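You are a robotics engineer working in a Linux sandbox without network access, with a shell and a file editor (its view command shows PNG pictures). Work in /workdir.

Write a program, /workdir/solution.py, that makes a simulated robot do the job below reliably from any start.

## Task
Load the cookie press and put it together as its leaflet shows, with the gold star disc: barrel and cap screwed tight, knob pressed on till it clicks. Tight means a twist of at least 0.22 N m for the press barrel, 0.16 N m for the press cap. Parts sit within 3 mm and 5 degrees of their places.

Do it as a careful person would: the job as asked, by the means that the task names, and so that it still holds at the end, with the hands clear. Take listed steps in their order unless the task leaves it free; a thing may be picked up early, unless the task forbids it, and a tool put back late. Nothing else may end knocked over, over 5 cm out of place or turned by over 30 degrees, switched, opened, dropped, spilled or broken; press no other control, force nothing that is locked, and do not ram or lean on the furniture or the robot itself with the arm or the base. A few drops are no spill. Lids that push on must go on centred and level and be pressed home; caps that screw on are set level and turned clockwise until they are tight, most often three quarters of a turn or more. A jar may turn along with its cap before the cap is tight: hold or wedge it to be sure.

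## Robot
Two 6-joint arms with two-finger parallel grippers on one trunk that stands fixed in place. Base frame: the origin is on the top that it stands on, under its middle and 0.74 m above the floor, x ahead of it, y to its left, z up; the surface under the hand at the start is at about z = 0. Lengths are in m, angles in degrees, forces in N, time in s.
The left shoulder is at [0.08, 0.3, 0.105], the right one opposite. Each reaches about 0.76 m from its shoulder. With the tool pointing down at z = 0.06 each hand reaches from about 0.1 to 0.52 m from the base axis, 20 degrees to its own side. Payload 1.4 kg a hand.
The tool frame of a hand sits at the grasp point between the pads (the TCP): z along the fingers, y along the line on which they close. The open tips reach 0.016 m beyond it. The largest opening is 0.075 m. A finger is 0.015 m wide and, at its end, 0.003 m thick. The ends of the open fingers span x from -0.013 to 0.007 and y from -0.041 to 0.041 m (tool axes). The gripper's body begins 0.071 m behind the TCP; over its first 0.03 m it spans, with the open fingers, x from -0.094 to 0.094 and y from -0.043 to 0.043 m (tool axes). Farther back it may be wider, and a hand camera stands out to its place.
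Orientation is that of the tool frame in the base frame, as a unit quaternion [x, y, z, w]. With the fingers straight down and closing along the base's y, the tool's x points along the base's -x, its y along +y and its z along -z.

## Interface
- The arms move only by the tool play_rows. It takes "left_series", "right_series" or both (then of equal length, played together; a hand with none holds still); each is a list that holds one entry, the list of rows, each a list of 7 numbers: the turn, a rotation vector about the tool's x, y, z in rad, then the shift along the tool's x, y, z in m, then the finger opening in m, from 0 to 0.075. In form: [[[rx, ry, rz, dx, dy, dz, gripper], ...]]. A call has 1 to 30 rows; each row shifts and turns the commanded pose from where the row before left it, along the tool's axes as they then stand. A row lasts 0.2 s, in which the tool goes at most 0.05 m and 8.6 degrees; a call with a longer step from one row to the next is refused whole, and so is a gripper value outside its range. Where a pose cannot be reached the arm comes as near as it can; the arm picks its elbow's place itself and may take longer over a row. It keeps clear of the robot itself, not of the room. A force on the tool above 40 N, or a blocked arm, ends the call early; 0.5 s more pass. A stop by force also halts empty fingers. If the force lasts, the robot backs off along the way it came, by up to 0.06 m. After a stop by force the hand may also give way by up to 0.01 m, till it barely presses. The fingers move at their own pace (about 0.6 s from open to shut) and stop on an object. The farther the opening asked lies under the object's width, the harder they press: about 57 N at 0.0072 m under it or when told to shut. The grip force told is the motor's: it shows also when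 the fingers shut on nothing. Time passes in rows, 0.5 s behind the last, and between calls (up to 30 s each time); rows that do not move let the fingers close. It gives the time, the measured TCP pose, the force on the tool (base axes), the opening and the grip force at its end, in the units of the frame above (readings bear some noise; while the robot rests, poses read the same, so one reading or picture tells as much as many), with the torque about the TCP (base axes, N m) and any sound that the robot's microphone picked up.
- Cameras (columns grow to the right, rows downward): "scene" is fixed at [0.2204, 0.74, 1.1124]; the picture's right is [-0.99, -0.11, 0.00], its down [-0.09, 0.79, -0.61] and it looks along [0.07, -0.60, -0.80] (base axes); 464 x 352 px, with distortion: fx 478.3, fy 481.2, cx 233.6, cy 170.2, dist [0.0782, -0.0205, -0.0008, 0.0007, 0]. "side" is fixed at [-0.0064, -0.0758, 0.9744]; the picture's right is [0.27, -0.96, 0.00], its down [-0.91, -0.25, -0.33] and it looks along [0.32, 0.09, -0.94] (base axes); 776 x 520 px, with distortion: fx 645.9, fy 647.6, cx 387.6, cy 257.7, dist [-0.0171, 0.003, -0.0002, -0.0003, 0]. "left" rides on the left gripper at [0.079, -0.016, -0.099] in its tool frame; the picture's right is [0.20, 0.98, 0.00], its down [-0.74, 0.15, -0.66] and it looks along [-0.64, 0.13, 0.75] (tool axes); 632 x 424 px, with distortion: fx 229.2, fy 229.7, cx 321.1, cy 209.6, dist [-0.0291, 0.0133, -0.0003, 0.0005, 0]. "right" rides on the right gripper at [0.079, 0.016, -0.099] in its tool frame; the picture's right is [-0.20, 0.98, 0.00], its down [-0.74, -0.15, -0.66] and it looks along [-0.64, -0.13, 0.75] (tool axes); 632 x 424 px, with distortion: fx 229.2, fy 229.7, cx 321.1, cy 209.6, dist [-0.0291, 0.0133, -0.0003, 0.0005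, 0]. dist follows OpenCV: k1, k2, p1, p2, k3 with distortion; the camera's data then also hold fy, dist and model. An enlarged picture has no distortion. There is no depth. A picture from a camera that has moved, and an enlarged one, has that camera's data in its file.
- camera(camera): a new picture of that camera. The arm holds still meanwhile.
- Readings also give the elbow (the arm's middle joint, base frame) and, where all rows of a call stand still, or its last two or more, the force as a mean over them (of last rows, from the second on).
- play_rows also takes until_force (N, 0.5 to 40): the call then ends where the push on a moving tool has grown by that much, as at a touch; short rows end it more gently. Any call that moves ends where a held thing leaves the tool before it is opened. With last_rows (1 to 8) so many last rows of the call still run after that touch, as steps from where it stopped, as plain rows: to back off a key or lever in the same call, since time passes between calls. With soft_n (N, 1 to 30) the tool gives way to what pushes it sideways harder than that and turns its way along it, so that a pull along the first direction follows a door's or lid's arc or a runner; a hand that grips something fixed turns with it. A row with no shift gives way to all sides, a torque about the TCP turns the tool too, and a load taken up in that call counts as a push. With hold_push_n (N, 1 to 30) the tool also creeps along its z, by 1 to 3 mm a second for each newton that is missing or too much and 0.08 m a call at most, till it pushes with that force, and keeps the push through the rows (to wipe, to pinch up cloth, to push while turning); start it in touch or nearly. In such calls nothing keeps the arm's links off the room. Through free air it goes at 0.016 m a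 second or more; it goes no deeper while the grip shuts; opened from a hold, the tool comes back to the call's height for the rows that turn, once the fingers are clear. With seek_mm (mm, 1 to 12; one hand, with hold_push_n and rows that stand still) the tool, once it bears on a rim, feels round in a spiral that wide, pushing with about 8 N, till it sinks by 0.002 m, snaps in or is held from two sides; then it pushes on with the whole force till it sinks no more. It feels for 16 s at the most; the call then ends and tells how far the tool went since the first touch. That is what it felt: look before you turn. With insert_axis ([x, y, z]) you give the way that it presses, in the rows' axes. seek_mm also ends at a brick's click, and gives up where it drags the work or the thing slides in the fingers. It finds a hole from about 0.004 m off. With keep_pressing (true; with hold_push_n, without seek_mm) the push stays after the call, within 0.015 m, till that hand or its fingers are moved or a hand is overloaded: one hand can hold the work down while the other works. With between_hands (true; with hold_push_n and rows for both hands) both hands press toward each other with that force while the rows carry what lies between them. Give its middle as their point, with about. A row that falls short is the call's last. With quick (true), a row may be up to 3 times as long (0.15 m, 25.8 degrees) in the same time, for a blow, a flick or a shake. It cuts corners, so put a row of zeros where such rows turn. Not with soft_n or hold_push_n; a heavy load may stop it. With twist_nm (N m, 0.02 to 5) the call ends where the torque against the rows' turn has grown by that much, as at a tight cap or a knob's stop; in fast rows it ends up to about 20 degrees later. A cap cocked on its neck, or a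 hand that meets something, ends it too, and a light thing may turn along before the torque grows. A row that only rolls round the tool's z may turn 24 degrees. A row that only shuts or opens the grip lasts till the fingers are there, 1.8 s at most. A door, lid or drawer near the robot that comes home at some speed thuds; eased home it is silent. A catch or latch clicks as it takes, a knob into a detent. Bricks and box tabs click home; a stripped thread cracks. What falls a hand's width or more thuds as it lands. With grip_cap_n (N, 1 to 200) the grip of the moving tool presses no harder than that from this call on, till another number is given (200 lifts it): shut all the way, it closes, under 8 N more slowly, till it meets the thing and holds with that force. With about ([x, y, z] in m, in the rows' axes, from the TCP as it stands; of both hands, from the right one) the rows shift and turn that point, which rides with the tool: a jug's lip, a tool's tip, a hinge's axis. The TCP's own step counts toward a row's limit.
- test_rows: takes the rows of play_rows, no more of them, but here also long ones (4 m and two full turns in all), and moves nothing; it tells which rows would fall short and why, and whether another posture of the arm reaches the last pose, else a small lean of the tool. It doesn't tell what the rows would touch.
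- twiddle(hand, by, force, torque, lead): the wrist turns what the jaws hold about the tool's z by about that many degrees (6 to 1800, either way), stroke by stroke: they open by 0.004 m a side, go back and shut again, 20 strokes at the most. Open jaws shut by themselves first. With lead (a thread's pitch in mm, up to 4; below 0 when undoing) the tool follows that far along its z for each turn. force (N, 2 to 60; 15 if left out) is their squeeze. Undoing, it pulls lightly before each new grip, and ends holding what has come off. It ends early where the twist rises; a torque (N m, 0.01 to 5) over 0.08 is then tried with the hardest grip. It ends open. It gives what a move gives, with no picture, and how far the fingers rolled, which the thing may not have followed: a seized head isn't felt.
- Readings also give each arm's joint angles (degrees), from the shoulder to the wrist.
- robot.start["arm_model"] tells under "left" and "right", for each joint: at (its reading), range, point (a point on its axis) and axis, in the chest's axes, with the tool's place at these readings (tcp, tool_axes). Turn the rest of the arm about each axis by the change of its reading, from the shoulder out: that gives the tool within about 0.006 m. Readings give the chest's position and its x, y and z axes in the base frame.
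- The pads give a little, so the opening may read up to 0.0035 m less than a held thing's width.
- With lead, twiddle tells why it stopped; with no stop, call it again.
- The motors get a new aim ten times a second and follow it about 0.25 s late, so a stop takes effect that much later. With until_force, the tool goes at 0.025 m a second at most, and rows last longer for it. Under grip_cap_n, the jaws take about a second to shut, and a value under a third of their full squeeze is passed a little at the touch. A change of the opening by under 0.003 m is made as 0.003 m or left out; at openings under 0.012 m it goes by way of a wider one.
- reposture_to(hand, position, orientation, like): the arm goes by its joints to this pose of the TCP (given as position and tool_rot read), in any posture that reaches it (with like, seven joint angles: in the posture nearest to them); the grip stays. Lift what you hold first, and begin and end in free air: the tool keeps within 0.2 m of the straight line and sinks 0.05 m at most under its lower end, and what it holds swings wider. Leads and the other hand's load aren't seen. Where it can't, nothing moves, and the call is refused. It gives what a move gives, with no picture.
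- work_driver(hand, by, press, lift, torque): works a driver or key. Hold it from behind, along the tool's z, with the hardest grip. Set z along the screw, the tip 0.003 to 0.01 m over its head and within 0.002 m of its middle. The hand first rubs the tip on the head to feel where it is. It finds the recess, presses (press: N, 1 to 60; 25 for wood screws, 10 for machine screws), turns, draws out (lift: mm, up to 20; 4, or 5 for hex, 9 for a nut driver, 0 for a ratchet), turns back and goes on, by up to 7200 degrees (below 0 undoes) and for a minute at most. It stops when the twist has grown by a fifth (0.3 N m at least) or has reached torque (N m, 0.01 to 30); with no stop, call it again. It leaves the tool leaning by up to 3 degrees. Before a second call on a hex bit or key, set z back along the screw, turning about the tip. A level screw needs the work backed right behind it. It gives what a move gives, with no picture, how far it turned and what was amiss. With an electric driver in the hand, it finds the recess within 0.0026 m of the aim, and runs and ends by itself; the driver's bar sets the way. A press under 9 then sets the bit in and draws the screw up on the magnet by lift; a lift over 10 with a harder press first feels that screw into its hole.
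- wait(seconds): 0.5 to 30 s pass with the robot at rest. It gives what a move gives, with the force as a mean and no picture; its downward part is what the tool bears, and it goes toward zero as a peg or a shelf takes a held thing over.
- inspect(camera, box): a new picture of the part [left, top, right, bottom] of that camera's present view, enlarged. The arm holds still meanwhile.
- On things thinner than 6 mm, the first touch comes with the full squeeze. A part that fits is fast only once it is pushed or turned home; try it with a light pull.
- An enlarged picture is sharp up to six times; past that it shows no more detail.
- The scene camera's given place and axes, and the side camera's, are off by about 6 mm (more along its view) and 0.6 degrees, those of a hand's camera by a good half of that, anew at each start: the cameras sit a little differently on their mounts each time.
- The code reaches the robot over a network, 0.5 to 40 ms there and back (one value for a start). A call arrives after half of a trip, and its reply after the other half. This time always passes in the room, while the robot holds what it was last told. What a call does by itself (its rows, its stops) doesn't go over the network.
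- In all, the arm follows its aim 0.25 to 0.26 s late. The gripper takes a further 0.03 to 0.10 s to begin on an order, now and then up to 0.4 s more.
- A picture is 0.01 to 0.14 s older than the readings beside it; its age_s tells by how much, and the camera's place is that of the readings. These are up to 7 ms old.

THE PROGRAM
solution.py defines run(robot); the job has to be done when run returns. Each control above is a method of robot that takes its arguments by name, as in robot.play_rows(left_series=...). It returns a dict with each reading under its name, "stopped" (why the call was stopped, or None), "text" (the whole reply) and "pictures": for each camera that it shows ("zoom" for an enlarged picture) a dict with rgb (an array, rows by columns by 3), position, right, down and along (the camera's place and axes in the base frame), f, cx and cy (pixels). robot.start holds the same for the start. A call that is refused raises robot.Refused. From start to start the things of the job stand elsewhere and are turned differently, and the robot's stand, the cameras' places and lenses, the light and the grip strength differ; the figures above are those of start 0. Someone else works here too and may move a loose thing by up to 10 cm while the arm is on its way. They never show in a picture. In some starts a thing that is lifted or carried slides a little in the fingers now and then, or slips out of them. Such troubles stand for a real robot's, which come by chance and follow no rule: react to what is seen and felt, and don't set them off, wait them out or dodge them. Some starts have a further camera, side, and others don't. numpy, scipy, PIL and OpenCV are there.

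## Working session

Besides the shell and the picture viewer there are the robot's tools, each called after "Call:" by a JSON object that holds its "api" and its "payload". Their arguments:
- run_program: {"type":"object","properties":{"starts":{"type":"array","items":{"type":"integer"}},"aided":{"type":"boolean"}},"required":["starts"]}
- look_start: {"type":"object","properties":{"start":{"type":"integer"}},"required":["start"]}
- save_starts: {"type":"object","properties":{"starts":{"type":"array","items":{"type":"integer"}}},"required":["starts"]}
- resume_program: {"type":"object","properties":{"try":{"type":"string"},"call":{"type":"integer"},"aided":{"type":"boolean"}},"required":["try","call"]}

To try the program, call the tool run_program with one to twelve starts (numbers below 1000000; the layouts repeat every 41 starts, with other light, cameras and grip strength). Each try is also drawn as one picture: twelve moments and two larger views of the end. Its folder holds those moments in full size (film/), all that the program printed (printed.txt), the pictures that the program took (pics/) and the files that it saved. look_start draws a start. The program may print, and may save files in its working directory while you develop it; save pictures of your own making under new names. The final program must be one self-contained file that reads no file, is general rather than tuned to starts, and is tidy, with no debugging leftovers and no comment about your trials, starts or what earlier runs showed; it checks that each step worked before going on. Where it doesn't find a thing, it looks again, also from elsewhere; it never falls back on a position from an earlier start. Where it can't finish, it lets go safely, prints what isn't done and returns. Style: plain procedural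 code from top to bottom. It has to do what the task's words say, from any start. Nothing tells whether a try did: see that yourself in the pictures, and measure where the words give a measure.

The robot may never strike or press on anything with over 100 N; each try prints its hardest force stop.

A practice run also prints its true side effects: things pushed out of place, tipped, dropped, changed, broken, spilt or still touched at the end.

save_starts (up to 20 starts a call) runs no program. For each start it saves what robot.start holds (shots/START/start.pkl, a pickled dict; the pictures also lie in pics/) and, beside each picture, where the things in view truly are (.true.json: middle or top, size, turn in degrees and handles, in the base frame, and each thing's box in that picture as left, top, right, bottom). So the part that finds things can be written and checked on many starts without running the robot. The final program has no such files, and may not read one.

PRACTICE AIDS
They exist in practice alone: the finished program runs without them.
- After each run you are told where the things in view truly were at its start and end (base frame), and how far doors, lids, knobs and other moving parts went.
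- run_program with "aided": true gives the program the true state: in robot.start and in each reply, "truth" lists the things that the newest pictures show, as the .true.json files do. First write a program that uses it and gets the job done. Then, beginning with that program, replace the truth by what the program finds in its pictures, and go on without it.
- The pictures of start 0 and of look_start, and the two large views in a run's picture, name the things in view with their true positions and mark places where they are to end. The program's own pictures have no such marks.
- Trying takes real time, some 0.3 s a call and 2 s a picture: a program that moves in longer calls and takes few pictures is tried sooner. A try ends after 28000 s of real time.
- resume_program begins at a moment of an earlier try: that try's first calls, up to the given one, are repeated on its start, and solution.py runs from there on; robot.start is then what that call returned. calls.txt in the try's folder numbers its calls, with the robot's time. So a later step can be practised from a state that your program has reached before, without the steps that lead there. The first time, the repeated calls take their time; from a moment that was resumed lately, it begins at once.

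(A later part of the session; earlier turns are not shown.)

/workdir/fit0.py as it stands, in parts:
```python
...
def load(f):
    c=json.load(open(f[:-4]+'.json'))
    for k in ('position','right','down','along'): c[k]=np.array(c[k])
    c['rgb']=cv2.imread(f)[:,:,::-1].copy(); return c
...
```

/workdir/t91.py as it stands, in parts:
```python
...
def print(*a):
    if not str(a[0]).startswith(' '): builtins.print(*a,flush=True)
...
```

Call:
{"api": "run_program", "payload": {"starts": [121,122,123,124,125,126,127,128,129,130]}}

```text
start 121: the program ran to its end; ended at 931 s after 872 calls; force stops 0; side effects: none; picture: runs/082_start121/film.png
truly, at the start (base frame, m): cookie press foot middle [0.318, -0.158, 0.017], turned -104.0 degrees; gold star disc middle [0.355, 0.03, 0.02], turned -90.0 degrees; brown dough round middle [0.445, -0.037, 0.012], turned -152.0 degrees; cream dough round middle [0.355, 0.11, 0.022], turned -90.0 degrees; pink dough round middle [0.459, 0.202, 0.012], turned 13.0 degrees; press plunger middle [0.478, -0.375, 0.052], turned 8.0 degrees; orange stop collar middle [0.375, -0.373, 0.017], turned 24.0 degrees; press barrel middle [0.473, -0.187, 0.025], turned 65.0 degrees; press cap middle [0.35, -0.295, 0.018], turned -90.0 degrees; plunger knob middle [0.212, -0.246, 0.015], turned -147.0 degrees; press parts board middle [0.355, -0.33, 0.005], turned -90.0 degrees; dough board middle [0.355, 0.07, 0.009], turned -90.0 degrees; cookie press leaflet middle [0.622, -0.152, 0.133], turned -90.0 degrees; black cross disc middle [0.437, 0.03, 0.02], turned -90.0 degrees; silver sun disc middle [0.273, 0.03, 0.02], turned -90.0 degrees
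truly, at the end (base frame, m): cookie press foot middle [0.302, -0.149, 0.017], turned -155.0 degrees; gold star disc middle [0.302, -0.149, 0.022], turned -160.0 degrees; brown dough round middle [0.303, -0.149, 0.036], turned -139.0 degrees; cream dough round middle [0.302, -0.148, 0.06], turned -127.0 degrees; pink dough round middle [0.302, -0.149, 0.084], turned -45.0 degrees; press plunger middle [0.301, -0.149, 0.137], turned 48.0 degrees; orange stop collar middle [0.301, -0.149, 0.142], turned 68.0 degrees; press barrel middle [0.302, -0.149, 0.076], turned 22.0 degrees; press cap middle [0.302, -0.149, 0.127], turned 108.0 degrees; plunger knob middle [0.301, -0.149, 0.183], turned -55.0 degrees; press parts board middle [0.355, -0.33, 0.005], turned -90.0 degrees; dough board middle [0.355, 0.07, 0.009], turned -90.0 degrees; silver sun disc middle [0.273, 0.03, 0.02], turned -90.0 degrees
[872] the cookie press is loaded and put together

start 122: the program ran to its end; ended at 943 s after 858 calls; force stops 0; side effects: none; picture: runs/082_start122/film.png
truly, at the start (base frame, m): cookie press foot middle [0.268, -0.115, 0.017], turned 65.0 degrees; gold star disc middle [0.311, 0.076, 0.02], turned -92.0 degrees; brown dough round middle [0.432, 0.152, 0.022], turned -9.0 degrees; cream dough round middle [0.314, 0.156, 0.022], turned -92.0 degrees; pink dough round middle [0.26, 0.252, 0.012], turned 14.0 degrees; press plunger middle [0.16, -0.237, 0.042], turned -33.0 degrees; orange stop collar middle [0.3, -0.33, 0.017], turned -90.0 degrees; press barrel middle [0.23, -0.343, 0.035], turned -92.0 degrees; press cap middle [0.3, -0.245, 0.018], turned -90.0 degrees; plunger knob middle [0.449, -0.384, 0.015], turned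 134.0 degrees; press parts board middle [0.305, -0.28, 0.005], turned -90.0 degrees; dough board middle [0.313, 0.116, 0.009], turned -92.0 degrees; black cross disc middle [0.393, 0.073, 0.02], turned -92.0 degrees; cookie press leaflet middle [0.556, -0.107, 0.133], turned -90.0 degrees; silver sun disc middle [0.229, 0.078, 0.02], turned -92.0 degrees
truly, at the end (base frame, m): cookie press foot middle [0.279, -0.109, 0.017], turned 1.0 degrees; gold star disc middle [0.278, -0.109, 0.022], turned -170.0 degrees; brown dough round middle [0.28, -0.109, 0.036], turned -47.0 degrees; cream dough round middle [0.279, -0.11, 0.06], turned -133.0 degrees; pink dough round middle [0.28, -0.109, 0.084], turned -26.0 degrees; press plunger middle [0.278, -0.109, 0.137], turned -22.0 degrees; orange stop collar middle [0.278, -0.109, 0.142], turned -28.0 degrees; press barrel middle [0.279, -0.109, 0.076], turned -76.0 degrees; press cap middle [0.279, -0.109, 0.127], turned 112.0 degrees; plunger knob middle [0.278, -0.109, 0.183], turned -137.0 degrees; press parts board middle [0.305, -0.28, 0.005], turned -90.0 degrees; dough board middle [0.313, 0.116, 0.009], turned -92.0 degrees; silver sun disc middle [0.229, 0.078, 0.02], turned -92.0 degrees; black cross disc middle [0.393, 0.073, 0.02], turned -92.0 degrees; cookie press leaflet middle [0.556, -0.107, 0.133], turned -90.0 degrees
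[858] the cookie press is loaded and put together

start 123: the program ran to its end; ended at 1021 s after 963 calls; force stops 0; side effects: none; picture: runs/082_start123/film.png
truly, at the start (base frame, m): cookie press foot middle [0.348, -0.004, 0.017], turned -41.0 degrees; gold star disc middle [0.355, 0.18, 0.02], turned -90.0 degrees; brown dough round middle [0.489, 0.265, 0.019], turned -69.0 degrees; cream dough round middle [0.387, 0.241, 0.022], turned -175.0 degrees; pink dough round middle [0.454, -0.054, 0.012], turned -29.0 degrees; press plunger middle [0.492, -0.292, 0.042], turned 124.0 degrees; orange stop collar middle [0.313, -0.225, 0.017], turned -96.0 degrees; press barrel middle [0.426, -0.222, 0.036], turned 176.0 degrees; press cap middle [0.341, -0.157, 0.018], turned 19.0 degrees; plunger knob middle [0.241, -0.082, 0.015], turned 135.0 degrees; dough board middle [0.355, 0.22, 0.009], turned -90.0 degrees; black cross disc middle [0.437, 0.18, 0.02], turned -90.0 degrees; press parts board middle [0.349, -0.182, 0.005], turned -90.0 degrees; silver sun disc middle [0.273, 0.18, 0.02], turned -90.0 degrees; cookie press leaflet middle [0.608, -0.014, 0.133], turned -92.0 degrees
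truly, at the end (base frame, m): cookie press foot middle [0.333, -0.007, 0.017], turned -84.0 degrees; gold star disc middle [0.332, -0.006, 0.022], turned 171.0 degrees; brown dough round middle [0.333, -0.007, 0.036], turned -116.0 degrees; cream dough round middle [0.333, -0.006, 0.06], turned 158.0 degrees; pink dough round middle [0.333, -0.006, 0.084], turned -10.0 degrees; press plunger middle [0.333, -0.006, 0.137], turned 165.0 degrees; orange stop collar middle [0.333, -0.007, 0.142], turned -94.0 degrees; press barrel middle [0.333, -0.007, 0.076], turned -56.0 degrees; press cap middle [0.333, -0.007, 0.127], turned -146.0 degrees; plunger knob middle [0.333, -0.006, 0.183], turned 118.0 degrees; dough board middle [0.355, 0.22, 0.009], turned -90.0 degrees; silver sun disc middle [0.273, 0.18, 0.02], turned -90.0 degrees; press parts board middle [0.349, -0.182, 0.005], turned -90.0 degrees; black cross disc middle [0.437, 0.18, 0.02], turned -90.0 degrees; yellow t-shirt middle [0.147, -0.794, 0.026], its own corners (two of the hem, then the upper outer ends) [[0.033, -0.815, 0.002], [0.114, -0.815, 0.001], [0.165, -0.737, 0.004], [0.151, -0.799, 0.027]], the middle of its top edge [0.058, -0.759, 0.004], 23% lying open
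[452] trouble: the cream dough is not in the fingers
[453] trouble: the cream dough is not in the fingers
[963] the cookie press is loaded and put together

start 124: the program ran to its end; ended at 937 s after 902 calls; force stops 0; side effects: none; picture: runs/082_start124/film.png
truly, at the start (base frame, m): cookie press foot middle [0.31, -0.078, 0.017], turned -36.0 degrees; gold star disc middle [0.355, 0.08, 0.02], turned -90.0 degrees; brown dough round middle [0.413, 0.008, 0.012], turned 14.0 degrees; cream dough round middle [0.31, 0.16, 0.022], turned 58.0 degrees; pink dough round middle [0.318, 0.231, 0.012], turned 109.0 degrees; press plunger middle [0.502, -0.268, 0.045], turned -91.0 degrees; orange stop collar middle [0.395, -0.274, 0.017], turned -10.0 degrees; press barrel middle [0.221, -0.49, 0.026], turned 37.0 degrees; press cap middle [0.331, -0.245, 0.018], turned -169.0 degrees; plunger knob middle [0.439, -0.374, 0.015], turned -15.0 degrees; press parts board middle [0.354, -0.282, 0.005], turned -87.0 degrees; dough board middle [0.355, 0.12, 0.009], turned -90.0 degrees; black cross disc middle [0.437, 0.08, 0.02], turned -90.0 degrees; silver sun disc middle [0.273, 0.08, 0.02], turned -90.0 degrees; cookie press leaflet middle [0.621, -0.09, 0.133], turned -90.0 degrees
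truly, at the end (base frame, m): cookie press foot middle [0.293, -0.073, 0.017], turned -138.0 degrees; gold star disc middle [0.292, -0.072, 0.022], turned 145.0 degrees; brown dough round middle [0.293, -0.072, 0.036], turned -35.0 degrees; cream dough round middle [0.294, -0.073, 0.06], turned -8.0 degrees; pink dough round middle [0.293, -0.072, 0.084], turned 51.0 degrees; press plunger middle [0.292, -0.072, 0.137], turned -91.0 degrees; orange stop collar middle [0.292, -0.072, 0.142], turned 33.0 degrees; press barrel middle [0.293, -0.073, 0.076], turned 76.0 degrees; press cap middle [0.293, -0.073, 0.127], turned 1.0 degrees; plunger knob middle [0.292, -0.072, 0.183], turned 72.0 degrees; press parts board middle [0.354, -0.282, 0.005], turned -87.0 degrees; dough board middle [0.355, 0.12, 0.009], turned -90.0 degrees; silver sun disc middle [0.273, 0.08, 0.02], turned -90.0 degrees; black cross disc middle [0.437, 0.08, 0.02], turned -90.0 degrees
[902] the cookie press is loaded and put together

start 125: the program ran to its end; ended at 1035 s after 975 calls; force stops 1, the hardest at 40 N; side effects: none; picture: runs/082_start125/film.png
truly, at the start (base frame, m): cookie press foot middle [0.338, 0.023, 0.017], turned 29.0 degrees; gold star disc middle [0.355, 0.18, 0.02], turned -90.0 degrees; brown dough round middle [0.278, 0.331, 0.012], turned 26.0 degrees; cream dough round middle [0.335, 0.269, 0.022], turned 82.0 degrees; pink dough round middle [0.466, 0.102, 0.012], turned -94.0 degrees; press plunger middle [0.325, -0.327, 0.042], turned -161.0 degrees; orange stop collar middle [0.35, -0.23, 0.017], turned -90.0 degrees; press barrel middle [0.451, -0.303, 0.026], turned 6.0 degrees; press cap middle [0.384, -0.142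, 0.018], turned -113.0 degrees; plunger knob middle [0.18, -0.115, 0.015], turned -31.0 degrees; dough board middle [0.355, 0.22, 0.009], turned -90.0 degrees; black cross disc middle [0.437, 0.18, 0.02], turned -90.0 degrees; press parts board middle [0.355, -0.18, 0.005], turned -90.0 degrees; silver sun disc middle [0.273, 0.18, 0.02], turned -90.0 degrees; cookie press leaflet middle [0.61, 0.012, 0.133], turned -88.0 degrees
truly, at the end (base frame, m): cookie press foot middle [0.339, 0.031, 0.017], turned -6.0 degrees; gold star disc middle [0.338, 0.031, 0.022], turned -150.0 degrees; brown dough round middle [0.34, 0.031, 0.036], turned -84.0 degrees; cream dough round middle [0.339, 0.031, 0.06], turned 53.0 degrees; pink dough round middle [0.339, 0.03, 0.084], turned -111.0 degrees; press plunger middle [0.339, 0.031, 0.137], turned -111.0 degrees; orange stop collar middle [0.339, 0.031, 0.142], turned -53.0 degrees; press barrel middle [0.339, 0.031, 0.076], turned 5.0 degrees; press cap middle [0.339, 0.031, 0.127], turned 79.0 degrees; plunger knob middle [0.339, 0.031, 0.183], turned -63.0 degrees; dough board middle [0.355, 0.22, 0.009], turned -90.0 degrees; silver sun disc middle [0.273, 0.18, 0.02], turned -90.0 degrees; press parts board middle [0.355, -0.18, 0.005], turned -90.0 degrees; black cross disc middle [0.437, 0.18, 0.02], turned -90.0 degrees; yellow t-shirt middle [0.147, -0.794, 0.026], its own corners (two of the hem, then the upper outer ends) [[0.033, -0.815, 0.002], [0.114, -0.815, 0.001], [0.165, -0.737, 0.004], [0.151, -0.799, 0.027]], the middle of its top edge [0.058, -0.759, 0.004], 23% lying open
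truly, parts that move: white pizza box right front ear turns from 90 (shut) to 0 (open) degrees: -0 at the start, -0 to -0 on the way, -0 at the end; white pizza box right side turns from 90 (shut) to 0 (open) degrees: 0 at the start, 0 to 0 on the way, 0 at the end
[258] trouble: the barrel is not in the fingers
[258] trouble: the barrel is not in the fingers
[975] the cookie press is loaded and put together

start 126: the program ran to its end; ended at 990 s after 924 calls; force stops 1, the hardest at 40 N; side effects: none; picture: runs/082_start126/film.png
truly, at the start (base frame, m): cookie press foot middle [0.387, 0.031, 0.017], turned -38.0 degrees; gold star disc middle [0.367, 0.173, 0.02], turned -86.0 degrees; brown dough round middle [0.459, 0.278, 0.022], turned 124.0 degrees; cream dough round middle [0.361, 0.252, 0.022], turned -86.0 degrees; pink dough round middle [0.196, 0.135, 0.012], turned -58.0 degrees; press plunger middle [0.273, 0.007, 0.042], turned -43.0 degrees; orange stop collar middle [0.316, -0.23, 0.017], turned 116.0 degrees; press barrel middle [0.459, -0.19, 0.034], turned 120.0 degrees; press cap middle [0.35, -0.145, 0.018], turned -90.0 degrees; plunger knob middle [0.169, -0.15, 0.015], turned 79.0 degrees; dough board middle [0.364, 0.212, 0.009], turned -86.0 degrees; black cross disc middle [0.448, 0.179, 0.02], turned -86.0 degrees; press parts board middle [0.355, -0.18, 0.005], turned -90.0 degrees; silver sun disc middle [0.285, 0.167, 0.02], turned -86.0 degrees; cookie press leaflet middle [0.627, 0.02, 0.133], turned -90.0 degrees
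truly, at the end (base frame, m): cookie press foot middle [0.383, 0.043, 0.017], turned -74.0 degrees; gold star disc middle [0.383, 0.044, 0.022], turned -135.0 degrees; brown dough round middle [0.384, 0.044, 0.036], turned 97.0 degrees; cream dough round middle [0.384, 0.043, 0.06], turned -108.0 degrees; pink dough round middle [0.384, 0.044, 0.084], turned -86.0 degrees; press plunger middle [0.384, 0.044, 0.137], turned -23.0 degrees; orange stop collar middle [0.384, 0.043, 0.142], turned 144.0 degrees; press barrel middle [0.383, 0.043, 0.076], turned 84.0 degrees; press cap middle [0.383, 0.043, 0.127], turned 100.0 degrees; plunger knob middle [0.384, 0.044, 0.183], turned -71.0 degrees; dough board middle [0.364, 0.212, 0.009], turned -86.0 degrees; silver sun disc middle [0.285, 0.167, 0.02], turned -86.0 degrees; press parts board middle [0.355, -0.18, 0.005], turned -90.0 degrees; black cross disc middle [0.448, 0.179, 0.02], turned -86.0 degrees; yellow t-shirt middle [0.147, -0.794, 0.026], its own corners (two of the hem, then the upper outer ends) [[0.033, -0.815, 0.002], [0.114, -0.815, 0.001], [0.165, -0.737, 0.004], [0.151, -0.799, 0.027]], the middle of its top edge [0.058, -0.759, 0.004], 23% lying open
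[924] the cookie press is loaded and put together

start 127: the program ran to its end; ended at 949 s after 883 calls; force stops 0; side effects: none; picture: runs/082_start127/film.png
truly, at the start (base frame, m): cookie press foot middle [0.372, 0.039, 0.017], turned 34.0 degrees; gold star disc middle [0.356, 0.177, 0.02], turned -87.0 degrees; brown dough round middle [0.236, 0.349, 0.012], turned -15.0 degrees; cream dough round middle [0.337, 0.238, 0.022], turned -76.0 degrees; pink dough round middle [0.268, 0.052, 0.012], turned -84.0 degrees; press plunger middle [0.273, -0.107, 0.052], turned -170.0 degrees; orange stop collar middle [0.373, -0.22, 0.017], turned 136.0 degrees; press barrel middle [0.282, -0.243, 0.035], turned -172.0 degrees; press cap middle [0.367, -0.149, 0.018], turned -89.0 degrees; plunger knob middle [0.447, -0.293, 0.015], turned 165.0 degrees; dough board middle [0.354, 0.217, 0.009], turned -87.0 degrees; black cross disc middle [0.438, 0.181, 0.02], turned -87.0 degrees; press parts board middle [0.373, -0.184, 0.005], turned -89.0 degrees; silver sun disc middle [0.274, 0.172, 0.02], turned -87.0 degrees; cookie press leaflet middle [0.618, -0.008, 0.133], turned -92.0 degrees
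truly, at the end (base frame, m): cookie press foot middle [0.356, 0.054, 0.017], turned -35.0 degrees; gold star disc middle [0.356, 0.054, 0.022], turned -165.0 degrees; brown dough round middle [0.357, 0.054, 0.036], turned -114.0 degrees; cream dough round middle [0.357, 0.055, 0.06], turned -108.0 degrees; pink dough round middle [0.357, 0.055, 0.084], turned -63.0 degrees; press plunger middle [0.357, 0.055, 0.137], turned -145.0 degrees; orange stop collar middle [0.357, 0.054, 0.142], turned 134.0 degrees; press barrel middle [0.356, 0.054, 0.076], turned 17.0 degrees; press cap middle [0.356, 0.054, 0.127], turned 101.0 degrees; plunger knob middle [0.357, 0.055, 0.183], turned -104.0 degrees; dough board middle [0.354, 0.217, 0.009], turned -87.0 degrees; silver sun disc middle [0.274, 0.172, 0.02], turned -87.0 degrees; press parts board middle [0.373, -0.184, 0.005], turned -89.0 degrees; black cross disc middle [0.438, 0.181, 0.02], turned -87.0 degrees; yellow t-shirt middle [0.147, -0.794, 0.026], its own corners (two of the hem, then the upper outer ends) [[0.033, -0.815, 0.002], [0.114, -0.815, 0.001], [0.165, -0.737, 0.004], [0.151, -0.799, 0.027]], the middle of its top edge [0.058, -0.759, 0.004], 23% lying open
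[883] the cookie press is loaded and put together

start 128: the program ran to its end; ended at 1053 s after 964 calls; force stops 0; side effects: none; picture: runs/082_start128/film.png
truly, at the start (base frame, m): cookie press foot middle [0.315, -0.041, 0.017], turned 93.0 degrees; gold star disc middle [0.303, 0.124, 0.02], turned -88.0 degrees; brown dough round middle [0.4, 0.021, 0.012], turned -105.0 degrees; cream dough round middle [0.301, 0.204, 0.022], turned -88.0 degrees; pink dough round middle [0.438, 0.274, 0.012], turned 131.0 degrees; press plunger middle [0.404, -0.117, 0.045], turned -58.0 degrees; orange stop collar middle [0.3, -0.28, 0.017], turned -90.0 degrees; press barrel middle [0.418, -0.356, 0.03], turned -95.0 degrees; press cap middle [0.3, -0.195, 0.018], turned -90.0 degrees; plunger knob middle [0.144, -0.201, 0.019], turned -95.0 degrees; press parts board middle [0.305, -0.23, 0.005], turned -90.0 degrees; black cross disc middle [0.385, 0.126, 0.02], turned -88.0 degrees; dough board middle [0.302, 0.164, 0.009], turned -88.0 degrees; silver sun disc middle [0.221, 0.121, 0.02], turned -88.0 degrees; cookie press leaflet middle [0.562, -0.053, 0.133], turned -87.0 degrees
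truly, at the end (base frame, m): cookie press foot middle [0.314, -0.03, 0.017], turned 28.0 degrees; gold star disc middle [0.314, -0.029, 0.022], turned -170.0 degrees; brown dough round middle [0.314, -0.03, 0.036], turned -147.0 degrees; cream dough round middle [0.314, -0.03, 0.06], turned -121.0 degrees; pink dough round middle [0.315, -0.03, 0.084], turned 43.0 degrees; press plunger middle [0.313, -0.03, 0.137], turned -105.0 degrees; orange stop collar middle [0.314, -0.03, 0.142], turned -90.0 degrees; press barrel middle [0.314, -0.03, 0.076], turned -46.0 degrees; press cap middle [0.314, -0.03, 0.127], turned 61.0 degrees; plunger knob middle [0.313, -0.03, 0.183], turned 69.0 degrees; press parts board middle [0.305, -0.23, 0.005], turned -90.0 degrees; dough board middle [0.302, 0.164, 0.009], turned -88.0 degrees; silver sun disc middle [0.221, 0.121, 0.02], turned -88.0 degrees; black cross disc middle [0.385, 0.126, 0.02], turned -88.0 degrees
[964] the cookie press is loaded and put together

start 129: the program ran to its end; ended at 993 s after 914 calls; force stops 0; side effects: none; picture: runs/082_start129/film.png
truly, at the start (base frame, m): cookie press foot middle [0.393, -0.017, 0.017], turned 168.0 degrees; gold star disc middle [0.355, 0.13, 0.02], turned -90.0 degrees; brown dough round middle [0.271, -0.045, 0.012], turned 122.0 degrees; cream dough round middle [0.326, 0.203, 0.022], turned 121.0 degrees; pink dough round middle [0.275, 0.306, 0.012], turned 154.0 degrees; press plunger middle [0.492, 0.047, 0.042], turned 102.0 degrees; orange stop collar middle [0.35, -0.28, 0.017], turned -90.0 degrees; press barrel middle [0.159, -0.056, 0.026], turned -50.0 degrees; press cap middle [0.35, -0.195, 0.018], turned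 -90.0 degrees; plunger knob middle [0.299, -0.3, 0.025], turned -79.0 degrees; press parts board middle [0.355, -0.23, 0.005], turned -90.0 degrees; dough board middle [0.355, 0.17, 0.009], turned -90.0 degrees; black cross disc middle [0.437, 0.13, 0.02], turned -90.0 degrees; silver sun disc middle [0.273, 0.13, 0.02], turned -90.0 degrees; cookie press leaflet middle [0.628, -0.02, 0.133], turned -90.0 degrees
truly, at the end (base frame, m): cookie press foot middle [0.384, -0.021, 0.017], turned 85.0 degrees; gold star disc middle [0.383, -0.021, 0.022], turned 171.0 degrees; brown dough round middle [0.385, -0.022, 0.036], turned 130.0 degrees; cream dough round middle [0.385, -0.022, 0.06], turned 108.0 degrees; pink dough round middle [0.385, -0.021, 0.084], turned 42.0 degrees; press plunger middle [0.384, -0.021, 0.137], turned 76.0 degrees; orange stop collar middle [0.384, -0.021, 0.142], turned -39.0 degrees; press barrel middle [0.384, -0.021, 0.076], turned -86.0 degrees; press cap middle [0.384, -0.021, 0.127], turned 93.0 degrees; plunger knob middle [0.384, -0.021, 0.183], turned 50.0 degrees; press parts board middle [0.355, -0.23, 0.005], turned -90.0 degrees; dough board middle [0.355, 0.17, 0.009], turned -90.0 degrees; silver sun disc middle [0.273, 0.13, 0.02], turned -90.0 degrees; black cross disc middle [0.437, 0.13, 0.02], turned -90.0 degrees
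[914] the cookie press is loaded and put together

start 130: the program ran to its end; ended at 933 s after 886 calls; force stops 0; side effects: none; picture: runs/082_start130/film.png
truly, at the start (base frame, m): cookie press foot middle [0.246, -0.068, 0.017], turned -50.0 degrees; gold star disc middle [0.261, 0.075, 0.02], turned -92.0 degrees; brown dough round middle [0.149, 0.192, 0.022], turned -92.0 degrees; cream dough round middle [0.247, 0.149, 0.022], turned -136.0 degrees; pink dough round middle [0.345, 0.152, 0.022], turned -92.0 degrees; press plunger middle [0.135, -0.17, 0.045], turned -92.0 degrees; orange stop collar middle [0.25, -0.33, 0.017], turned -90.0 degrees; press barrel middle [0.42, -0.36, 0.026], turned -128.0 degrees; press cap middle [0.25, -0.245, 0.018], turned -90.0 degrees; plunger knob middle [0.141, -0.256, 0.025], turned 2.0 degrees; press parts board middle [0.255, -0.28, 0.005], turned -90.0 degrees; black cross disc middle [0.343, 0.072, 0.02], turned -92.0 degrees; dough board middle [0.262, 0.114, 0.009], turned -92.0 degrees; cookie press leaflet middle [0.521, -0.064, 0.133], turned -89.0 degrees; silver sun disc middle [0.179, 0.077, 0.02], turned -92.0 degrees
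truly, at the end (base frame, m): cookie press foot middle [0.239, -0.065, 0.017], turned -108.0 degrees; gold star disc middle [0.24, -0.065, 0.022], turned -147.0 degrees; brown dough round middle [0.238, -0.066, 0.036], turned -171.0 degrees; cream dough round middle [0.238, -0.065, 0.06], turned -169.0 degrees; pink dough round middle [0.239, -0.066, 0.084], turned -135.0 degrees; press plunger middle [0.239, -0.066, 0.137], turned -83.0 degrees; orange stop collar middle [0.239, -0.065, 0.142], turned 10.0 degrees; press barrel middle [0.239, -0.065, 0.076], turned -18.0 degrees; press cap middle [0.239, -0.065, 0.127], turned 63.0 degrees; plunger knob middle [0.239, -0.065, 0.183], turned 90.0 degrees; press parts board middle [0.255, -0.28, 0.005], turned -90.0 degrees; dough board middle [0.262, 0.114, 0.009], turned -92.0 degrees; silver sun disc middle [0.179, 0.077, 0.02], turned -92.0 degrees; black cross disc middle [0.343, 0.072, 0.02], turned -92.0 degrees
[886] the cookie press is loaded and put together
```

```bash
cd /workdir && grep -H -A1 "passed its limit" runs/0[678]*/dev.txt | cut -c1-210; grep -h "click at" runs/08[12]*/dev.txt | awk '{print $3}' | tr '\n' ' '; echo; for s in 125 126; do python3 - <<EOF
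import pickle,numpy as np
L=pickle.load(open('runs/082_start$s/log.pkl','rb'))
c0=[c for c,k,kw,r in L['plays'] if r['stopped'] and 'limit' in r['stopped']][0]
for c,k,kw,r in L['plays']:
    if c0-4<=c<=c0+1:
        h='left' if 'left_series' in kw else 'right'; S=np.array(kw[h+'_series'][0])
        print(c,h,len(S),(S[:,3:6].sum(0)*1000).round(1),'L',r['left_ft_force'],r['left_position'],'R',r['right_ft_force'],r['right_position'],r.get('heard'))
EOF
done; grep -n "STIFFNESS =" src/*.py
```

```text
runs/068_start82/dev.txt:  [915] stopped in row 11 (left hand): the force on the tool passed its limit at 40 N (the readings are from after the stop); the commanded pose is now the measured one | stops so far: 
runs/068_start82/dev.txt-  lower 19.0 [ -0.03  -0.22 -16.48] [ 0.27  0.56 -0.71 -0.01 -0.   -0.01] 0.0
--
runs/071_start82/dev.txt:  [217] stopped in row 19 (left hand): the force on the tool passed its limit at 40 N (the readings are from after the stop); the commanded pose is now the measured one | stops so far: 
runs/071_start82/dev.txt-  nudged [-10.42  11.39 -19.05] [ 0.  0.  0. -0.  0. -0.]
--
runs/081_start112/dev.txt:  [797] stopped in row 5 (left hand): the force on the tool passed its limit at 40 N (the readings are from after the stop); the commanded pose is now the measured one | heard: snap / 
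runs/081_start112/dev.txt-  click at 10 True [ 0.  0. -0.  0. -0.  0.]
--
runs/082_start125/dev.txt:  [170] stopped in row 1 (left hand): the force on the tool passed its limit at 40 N (the readings are from after the stop); the commanded pose is now the measured one | stops so far: 
runs/082_start125/dev.txt-  height gold disc [339.    21.74   1.27] rest 0.87 0.50 [0. 0.] part 0.90 0.57 [-1.  -0.5]
--
runs/082_start126/dev.txt:  [157] stopped in row 1 (left hand): the force on the tool passed its limit at 40 N (the readings are from after the stop); the commanded pose is now the measured one | stops so far: 
runs/082_start126/dev.txt-  height gold disc [387.8   30.69   2.02] rest 0.88 0.50 [0. 0.] part 0.89 0.56 [ 0.  -0.5]
10 28 19 19 25 19 25 22 19 22 22 25 25 22 19 25 16 28 19 25 
167 left 1 [0.5 0.8 0.7] L [-1.4, 1.2, 0.6] [0.3446, 0.0277, 0.0527] R [-0.6, 0.2, -0.3] [0.266, -0.4183, 0.1971] None
168 left 1 [ 0.3 -0.   1. ] L [-0.5, -1.0, 1.1] [0.3444, 0.0274, 0.052] R [-0.9, 1.1, -0.5] [0.266, -0.4183, 0.1971] None
169 left 1 [ 0.3 -0.   1. ] L [-0.8, -0.1, 0.5] [0.3439, 0.028, 0.0504] R [-1.2, -0.1, -0.3] [0.266, -0.4183, 0.1971] None
170 left 1 [0. 0. 0.] L [2.1, -1.0, 2.2] [0.3459, 0.0286, 0.0523] R [0.1, 0.5, -0.1] [0.2659, -0.4184, 0.1971] None
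171 left 2 [0. 0. 0.] L [1.5, -1.3, 0.3] [0.3458, 0.0286, 0.0522] R [0.2, 0.0, 0.2] [0.2659, -0.4184, 0.1971] None
153 left 1 [ 1.3 -1.1  1.3] L [1.0, -0.9, 0.5] [0.3868, 0.0221, 0.0589] R [0.2, 0.3, -1.0] [0.2644, -0.4189, 0.1961] None
156 left 1 [0.4 0.2 1. ] L [-3.6, 3.1, -1.1] [0.386, 0.0227, 0.0561] R [1.4, 0.7, 0.0] [0.2644, -0.4189, 0.1961] None
157 left 1 [0. 0. 0.] L [0.4, -0.6, 0.6] [0.3879, 0.0234, 0.0586] R [-0.6, -0.8, 0.1] [0.2643, -0.419, 0.196] None
158 left 2 [0. 0. 0.] L [-0.4, -0.3, 0.6] [0.3879, 0.0233, 0.0584] R [-1.1, -0.1, 0.3] [0.2643, -0.419, 0.196] None
src/a_arm.py:105:STIFFNESS = np.radians([80.0, 80.0, 80.0, 10.0, 10.0, 10.0])  # N m for each degree
```

```bash
cd /workdir && ls && cat mk.sh mkfinal.sh && wc -l src/* final.py solution.py
```

```text
__pycache__
a3.py
a4.py
cal1.py
cal2.py
cal3.py
cal4.py
ch1.py
ch2.py
ch3.py
cover.py
e1.py
e10.py
e11.py
e12.py
e120.py
e121.py
e122.py
e13.py
e14.py
e15.py
e16.py
e17.py
e2.py
e3.py
e4.py
e5.py
e6.py
e7.py
e8.py
e9.py
ed.py
emap.py
f1.txt
f2.txt
feas.py
feas2.py
final.py
final_072.py
fing.py
fing2.py
fit0.py
fpics.py
lag1.py
lag2.py
lag3.py
lib0.py
lint.py
mk.sh
mkfinal.sh
mont.py
my
o0.txt
o1.txt
o2.txt
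off.py
paints.pkl
pics
pics.py
runs
seen_runs.pkl
shape1.py
shape2.py
shots
solution.py
src
src_064
src_072
src_076
src_final
start0
strokes.pkl
t1.py
t10.py
t11.py
t12.py
t13.py
t14.py
t15.py
t16.py
t17.py
t18.py
t19.py
t2.py
t20.py
t21.py
t22.py
t23.py
t24.py
t25.py
t26.py
t27.py
t28.py
t29.py
t3.py
t30.py
t31.py
t32.py
t33.py
t34.py
t35.py
t36.py
t37.py
t38.py
t39.py
t4.py
t40.py
t41.py
t42.py
t43.py
t44.py
t45.py
t46.py
t47.py
t48.py
t49.py
t5.py
t50.py
t51.py
t52.py
t53.py
t54.py
t55.py
t56.py
t57.py
t58.py
t6.py
t60.py
t61.py
t62.py
t63.py
t64.py
t65.py
t7.py
t8.py
t80.py
t81.py
t82.py
t83.py
t84.py
t85.py
t86.py
t87.py
t88.py
t89.py
t9.py
t90.py
t91.py
t92.py
t93.py
t94.py
tab.py
tab2.py
tidy1.py
tidy2.py
trace.py
truth.pkl
x_exp.py
cat src/[a-w]_*.py src/x_dev.py ${1:-src/y_run.py} > solution.py; python3 -m py_compile solution.py
cat src/[a-w]_*.py | grep -v '# DEV$' > final.py; python3 -m py_compile final.py
   284 src/a_arm.py
   314 src/b_sight.py
   325 src/c_find.py
   235 src/d_plan.py
   367 src/e_act.py
   359 src/f_build.py
   107 src/g_knob.py
   114 src/h_run.py
    44 src/x_dev.py
     5 src/y_run.py
  2087 final.py
  2154 solution.py
  6395 total
```

```bash
cd /workdir && cat src/a_arm.py
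```

```text
"""Load the cookie press and put it together.

Lengths are in mm and angles in degrees; a pose is a 4x4 matrix. A part's pose has its origin in
the middle of the face that ends up lowest, and its z along the part's axis.
"""
from functools import lru_cache
from itertools import product

import cv2
import numpy as np
from numpy.linalg import inv, norm
from scipy.optimize import least_squares
from scipy.sparse.csgraph import dijkstra
from scipy.spatial.distance import cdist
from scipy.spatial.transform import Rotation

X, Y, Z = np.eye(3)
HANDS = ("right", "left")
SIDE = {"right": -1, "left": 1}

job = {}      # the robot, its last reply, the leaflet, and what has been seen and fitted so far
arms = {}     # for each hand: joints, finger gap, arm error, camera mount and what it holds
places = {}   # the last known pose of each loose part


class Trouble(Exception):
    """A step did not work out."""


def attempt(step, *arguments):
    """Run a step; whether it went without trouble."""
    try:
        step(*arguments)
    except (Trouble, ValueError, job["robot"].Refused) as trouble:
        print("trouble:", trouble)
        return False
    return True


# ---------------------------------------------------------------- geometry

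def unit(v):
    return v / (norm(v, axis=-1, keepdims=True) + 1e-12)


def sin(degrees):
    return np.sin(np.radians(degrees))


def cos(degrees):
    return np.cos(np.radians(degrees))


def atan(y, x):
    return np.degrees(np.arctan2(y, x))


def angle_between(a, b):
    return atan(norm(np.cross(a, b), axis=-1), np.sum(a * b, axis=-1))


def shift(offset):
    offset = np.asarray(offset, float)
    pose = np.tile(np.eye(4), offset.shape[:-1] + (1, 1))
    pose[..., :3, 3] = offset
    return pose


def spin(axis, degrees=1.0):
    """The turn about an axis; without an angle, the axis is a rotation vector."""
    vector = np.asarray(axis, float) * np.radians(degrees)[..., None]
    pose = shift(0 * vector)
    turns = Rotation.from_rotvec(vector.reshape(-1, 3)).as_matrix()
    pose[..., :3, :3] = turns.reshape(vector.shape + (3,))
    return pose


def turn_of(pose):
    return Rotation.from_matrix(pose[..., :3, :3]).as_rotvec(degrees=True)


def swing(a, b):
    """The shortest turn that takes direction a to direction b."""
    return spin(unit(np.cross(a, b) + 1e-9 * X), angle_between(a, b))


def apply(pose, points):
    return points @ np.swapaxes(pose[..., :3, :3], -1, -2) + pose[..., None, :3, 3]


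def origin(pose, height=0.0):
    return pose[..., :3, 3] + height * pose[..., :3, 2]


def axis_of(pose):
    return pose[..., :3, 2]


# ---------------------------------------------------------------- the arms

UPPER_ARM, FOREARM, FOREARM_BEND, WRIST_LINK = 264.0, 252.3, 13.76, 74.0
TOOL = np.array([44.0, 0.0, 166.3])
LOWEST = np.array([-148.0, -88.0, 26.0, -88.0, -88.0, -118.0])  # the elbow is kept a little bent
HIGHEST = np.array([148.0, 118.0, 175.0, 88.0, 88.0, 118.0])
STIFFNESS = np.radians([80.0, 80.0, 80.0, 10.0, 10.0, 10.0])  # N m for each degree
# An arm's error: six joint offsets, the lean of its base about x and y, and a shift.
USUAL_ERROR = np.array([0.0, 0.45, 0.4, 0.0, 0.0, 0.0, 0.0, -1.0, 0.0, 0.0, 3.0])
ERROR_SPREAD = np.array([0.5, 0.4, 0.5, 3.0, 1.5, 1.5, 0.2, 0.3, 3.0, 3.0, 3.0])
MOUNT = {"left": shift([79.0, -16.0, -99.0]) @ spin([-34.37, -27.95, 74.70]),
         "right": shift([79.0, 16.0, -99.0]) @ spin([-29.50, -36.26, 96.80])}


def base_of(hand):
    return np.array([60.0, 300.0 * SIDE[hand], 105.0])


def links(hand, joints):
    """The poses of upper arm, forearm, wrist link and tool, as the joints read."""
    q = np.moveaxis(np.asarray(joints, float), -1, 0)
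    upper = shift(base_of(hand)) @ spin(Z, q[0]) @ shift(20 * X) @ spin(Y, q[1])
    fore = upper @ shift(UPPER_ARM * Z) @ spin(Y, q[2] - FOREARM_BEND)
    wrist = fore @ shift(FOREARM * Z) @ spin(Y, q[3] + FOREARM_BEND)
    tool = wrist @ shift(WRIST_LINK * Z) @ spin(X, q[4]) @ spin(Z, q[5]) @ shift(TOOL)
    return upper, fore, wrist, tool


def solve_joints(hand, tool):
    """The joints at which the tool reads this pose; NaN out of reach."""
    centre = origin(tool @ shift(-TOOL)) - base_of(hand)
    yaw = atan(centre[..., 1], centre[..., 0])
    along = axis_of(spin(Z, -yaw) @ tool)
    pitch = atan(along[..., 0], along[..., 2]) % 360
    side = -atan(along[..., 1], np.hypot(along[..., 0], along[..., 2]))
    rest = spin(X, -side) @ spin(Y, -pitch) @ spin(Z, -yaw) @ tool
    out = norm(centre[..., :2], axis=-1) - 20 - WRIST_LINK * sin(pitch)
    up = centre[..., 2] - WRIST_LINK * cos(pitch)
    fold = (out ** 2 + up ** 2 - UPPER_ARM ** 2 - FOREARM ** 2) / (2 * UPPER_ARM * FOREARM)
    bend = np.degrees(np.arccos(np.where(abs(fold) < 1, fold, np.nan)))
    shoulder = atan(out, up) - atan(FOREARM * sin(bend), UPPER_ARM + FOREARM * fold)
    elbow = bend + FOREARM_BEND
    roll = atan(rest[..., 1, 0], rest[..., 0, 0])
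    return np.stack([yaw, shoulder, elbow, pitch - shoulder - elbow, side, roll], axis=-1)


def joint_room(joints):
    """How far the nearest joint is from its limit."""
    return np.nan_to_num(np.minimum(joints - LOWEST, HIGHEST - joints), nan=-99).min(axis=-1)


def joint_error(joints, error):
    """The joints' offsets, and the sag of the wrist under the gripper's weight."""
    sag = np.zeros(np.shape(joints))
    sag[..., 3] = 0.95 * sin(joints[..., 1:4].sum(axis=-1))
    sag[..., 4] = -0.84 * sin(joints[..., 4])
    return error[:6] + sag


def base_error(hand, error):
    """The arm is zeroed in its rest pose, so there only the error's shift remains."""
    rest = shift([400.0, 300.0 * SIDE[hand], 120.0]) @ spin(Y, 180)
    joints = solve_joints(hand, rest)
    lean = spin([error[6], error[7], 0.0])
    reached = lean @ links(hand, joints + joint_error(joints, error))[3]
    return shift(origin(rest) - origin(reached) + error[8:]) @ lean


def true_links(hand, joints, error=None):
    error = arms[hand]["error"] if error is None else error
    base = base_error(hand, error)
    return [base @ link for link in links(hand, joints + joint_error(joints, error))]


def tool_pose(hand):
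    """Where the tool truly is."""
    return true_links(hand, arms[hand]["joints"])[3]


def joints_for(hand, tool):
    """The joint readings at which the tool truly has this pose."""
    error = arms[hand]["error"]
    joints = solve_joints(hand, inv(base_error(hand, error)) @ tool)
    return joints - joint_error(joints - error[:6], error)


def listen(reply):
    job["clicked"] |= any(sound in str(reply.get("heard")) for sound in ("snap", "click"))
    return reply


def take_readings(reply):
    job["reply"] = listen(reply)
    for hand in HANDS:
        tool = shift(1000 * np.array(reply[hand + "_position"]))
        tool[:3, :3] = Rotation.from_quat(reply[hand + "_tool_rot"]).as_matrix()
        angles = posture(hand, np.delete(reply[hand + "_joint angles"], 2) - np.array([0, 0, 0, 0, 90, 0]))
        arms[hand]["joints"] = np.nanmean([angles, solve_joints(hand, tool)], axis=0)
        arms[hand]["gap"] = 1000 * reply[hand + "_finger_gap"]
    return reply


def play(hand, postures, **options):
    """One row to each posture. After a stop, or short of a row, the robot goes on from where it is."""
    poses = links(hand, [arms[hand]["command"], *postures])[3]
    moves = inv(poses[:-1]) @ poses[1:]
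    rows = np.c_[np.radians(turn_of(moves)), origin(moves) / 1000,
                 [arms[hand]["opening"] / 1000] * len(moves)]
    reply = take_readings(job["robot"].play_rows(**{hand + "_series": [rows.round(9).tolist()]}, **options))
    stopped = reply["stopped"] or "out of reach" in reply["text"] and "out of reach"
    arms[hand]["command"] = postures[-1]
    for side in HANDS:
        if stopped and (side == hand or side + " hand" in stopped):
            arms[side]["command"] = arms[side]["joints"]
    return stopped


def drive(hand, path, step):
    """Lead the command through these postures, evenly in joint space; what stopped it, if anything."""
    postures = []
    for start, end in zip([arms[hand]["command"], *path], path):
        count = 1
        while True:
            line = np.linspace(start, end, count + 1)
            poses = links(hand, line)[3]
            moves = inv(poses[:-1]) @ poses[1:]
            excess = max(norm(origin(moves), axis=1).max() / step, norm(turn_of(moves), axis=1).max() / 8)
            if excess <= 1:
                break
            count = max(count + 1, int(count * excess))
        postures += list(line[1:])
    for first in range(0, len(postures), 30):
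        some = postures[first:first + 30]
        stopped = play(hand, some)
        if stopped and "left the tool" in stopped:  # squashed dough sets this off too; a look will tell
            return drive(hand, postures[first + norm(some - arms[hand]["joints"], axis=1).argmin():], step)
        if stopped:
            return stopped
    return None


def set_fingers(hand, opening, force=200):
    arms[hand]["opening"] = float(np.clip(opening, 0, 75))
    play(hand, [arms[hand]["command"]], grip_cap_n=force)
    play(hand, [arms[hand]["command"]] * 2)


def levers(hand, joints, point):
    """Each joint's torque for a unit force (N) and a unit torque (N m) at a point of the tool."""
    tool = true_links(hand, joints)[3]
    nudges = true_links(hand, joints + 0.01 * np.eye(6))[3] @ inv(tool)
    return np.c_[(apply(nudges, point[None])[:, 0] - point) / 1000,
                 np.radians(turn_of(nudges))] / np.radians(0.01)


def pushing(hand, joints, point, force):
    """The command that makes the soft joints push with this force while they stand at these angles."""
    return joints + levers(hand, joints, point)[:, :3] @ force / STIFFNESS


def load_at(hand, point):
    """The force and torque that the tool exerts, from how far the joints trail their command."""
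    joints = arms[hand]["joints"]
    likely = np.array([4.0, 4.0, 20.0, 0.15, 0.15, 1.0])
    slopes = levers(hand, joints, point) * likely / STIFFNESS[:, None]
    trail = arms[hand]["command"] - joints
    return likely * np.linalg.solve(slopes.T @ slopes + 0.1 * np.eye(6), slopes.T @ trail)


def strain(hand):
    """By how many degrees the joints trail their command; friction alone makes up to one."""
    return abs(arms[hand]["command"] - arms[hand]["joints"]).max()


def zero_strain(hand):
    """In free air, what the joints trail by beyond friction is load or drift of the command."""
    trail = arms[hand]["command"] - arms[hand]["joints"]
    arms[hand]["command"] = arms[hand]["joints"] + np.clip(trail, -0.4, 0.4)


def relax(hand):
    """Take any push off the joints, so that the hand doesn't spring on when it lets go."""
    for limit in (0.7, 0.9, 1.3, 1.8):
        if strain(hand) < limit:
            break
        drive(hand, [arms[hand]["joints"]], 8)
```

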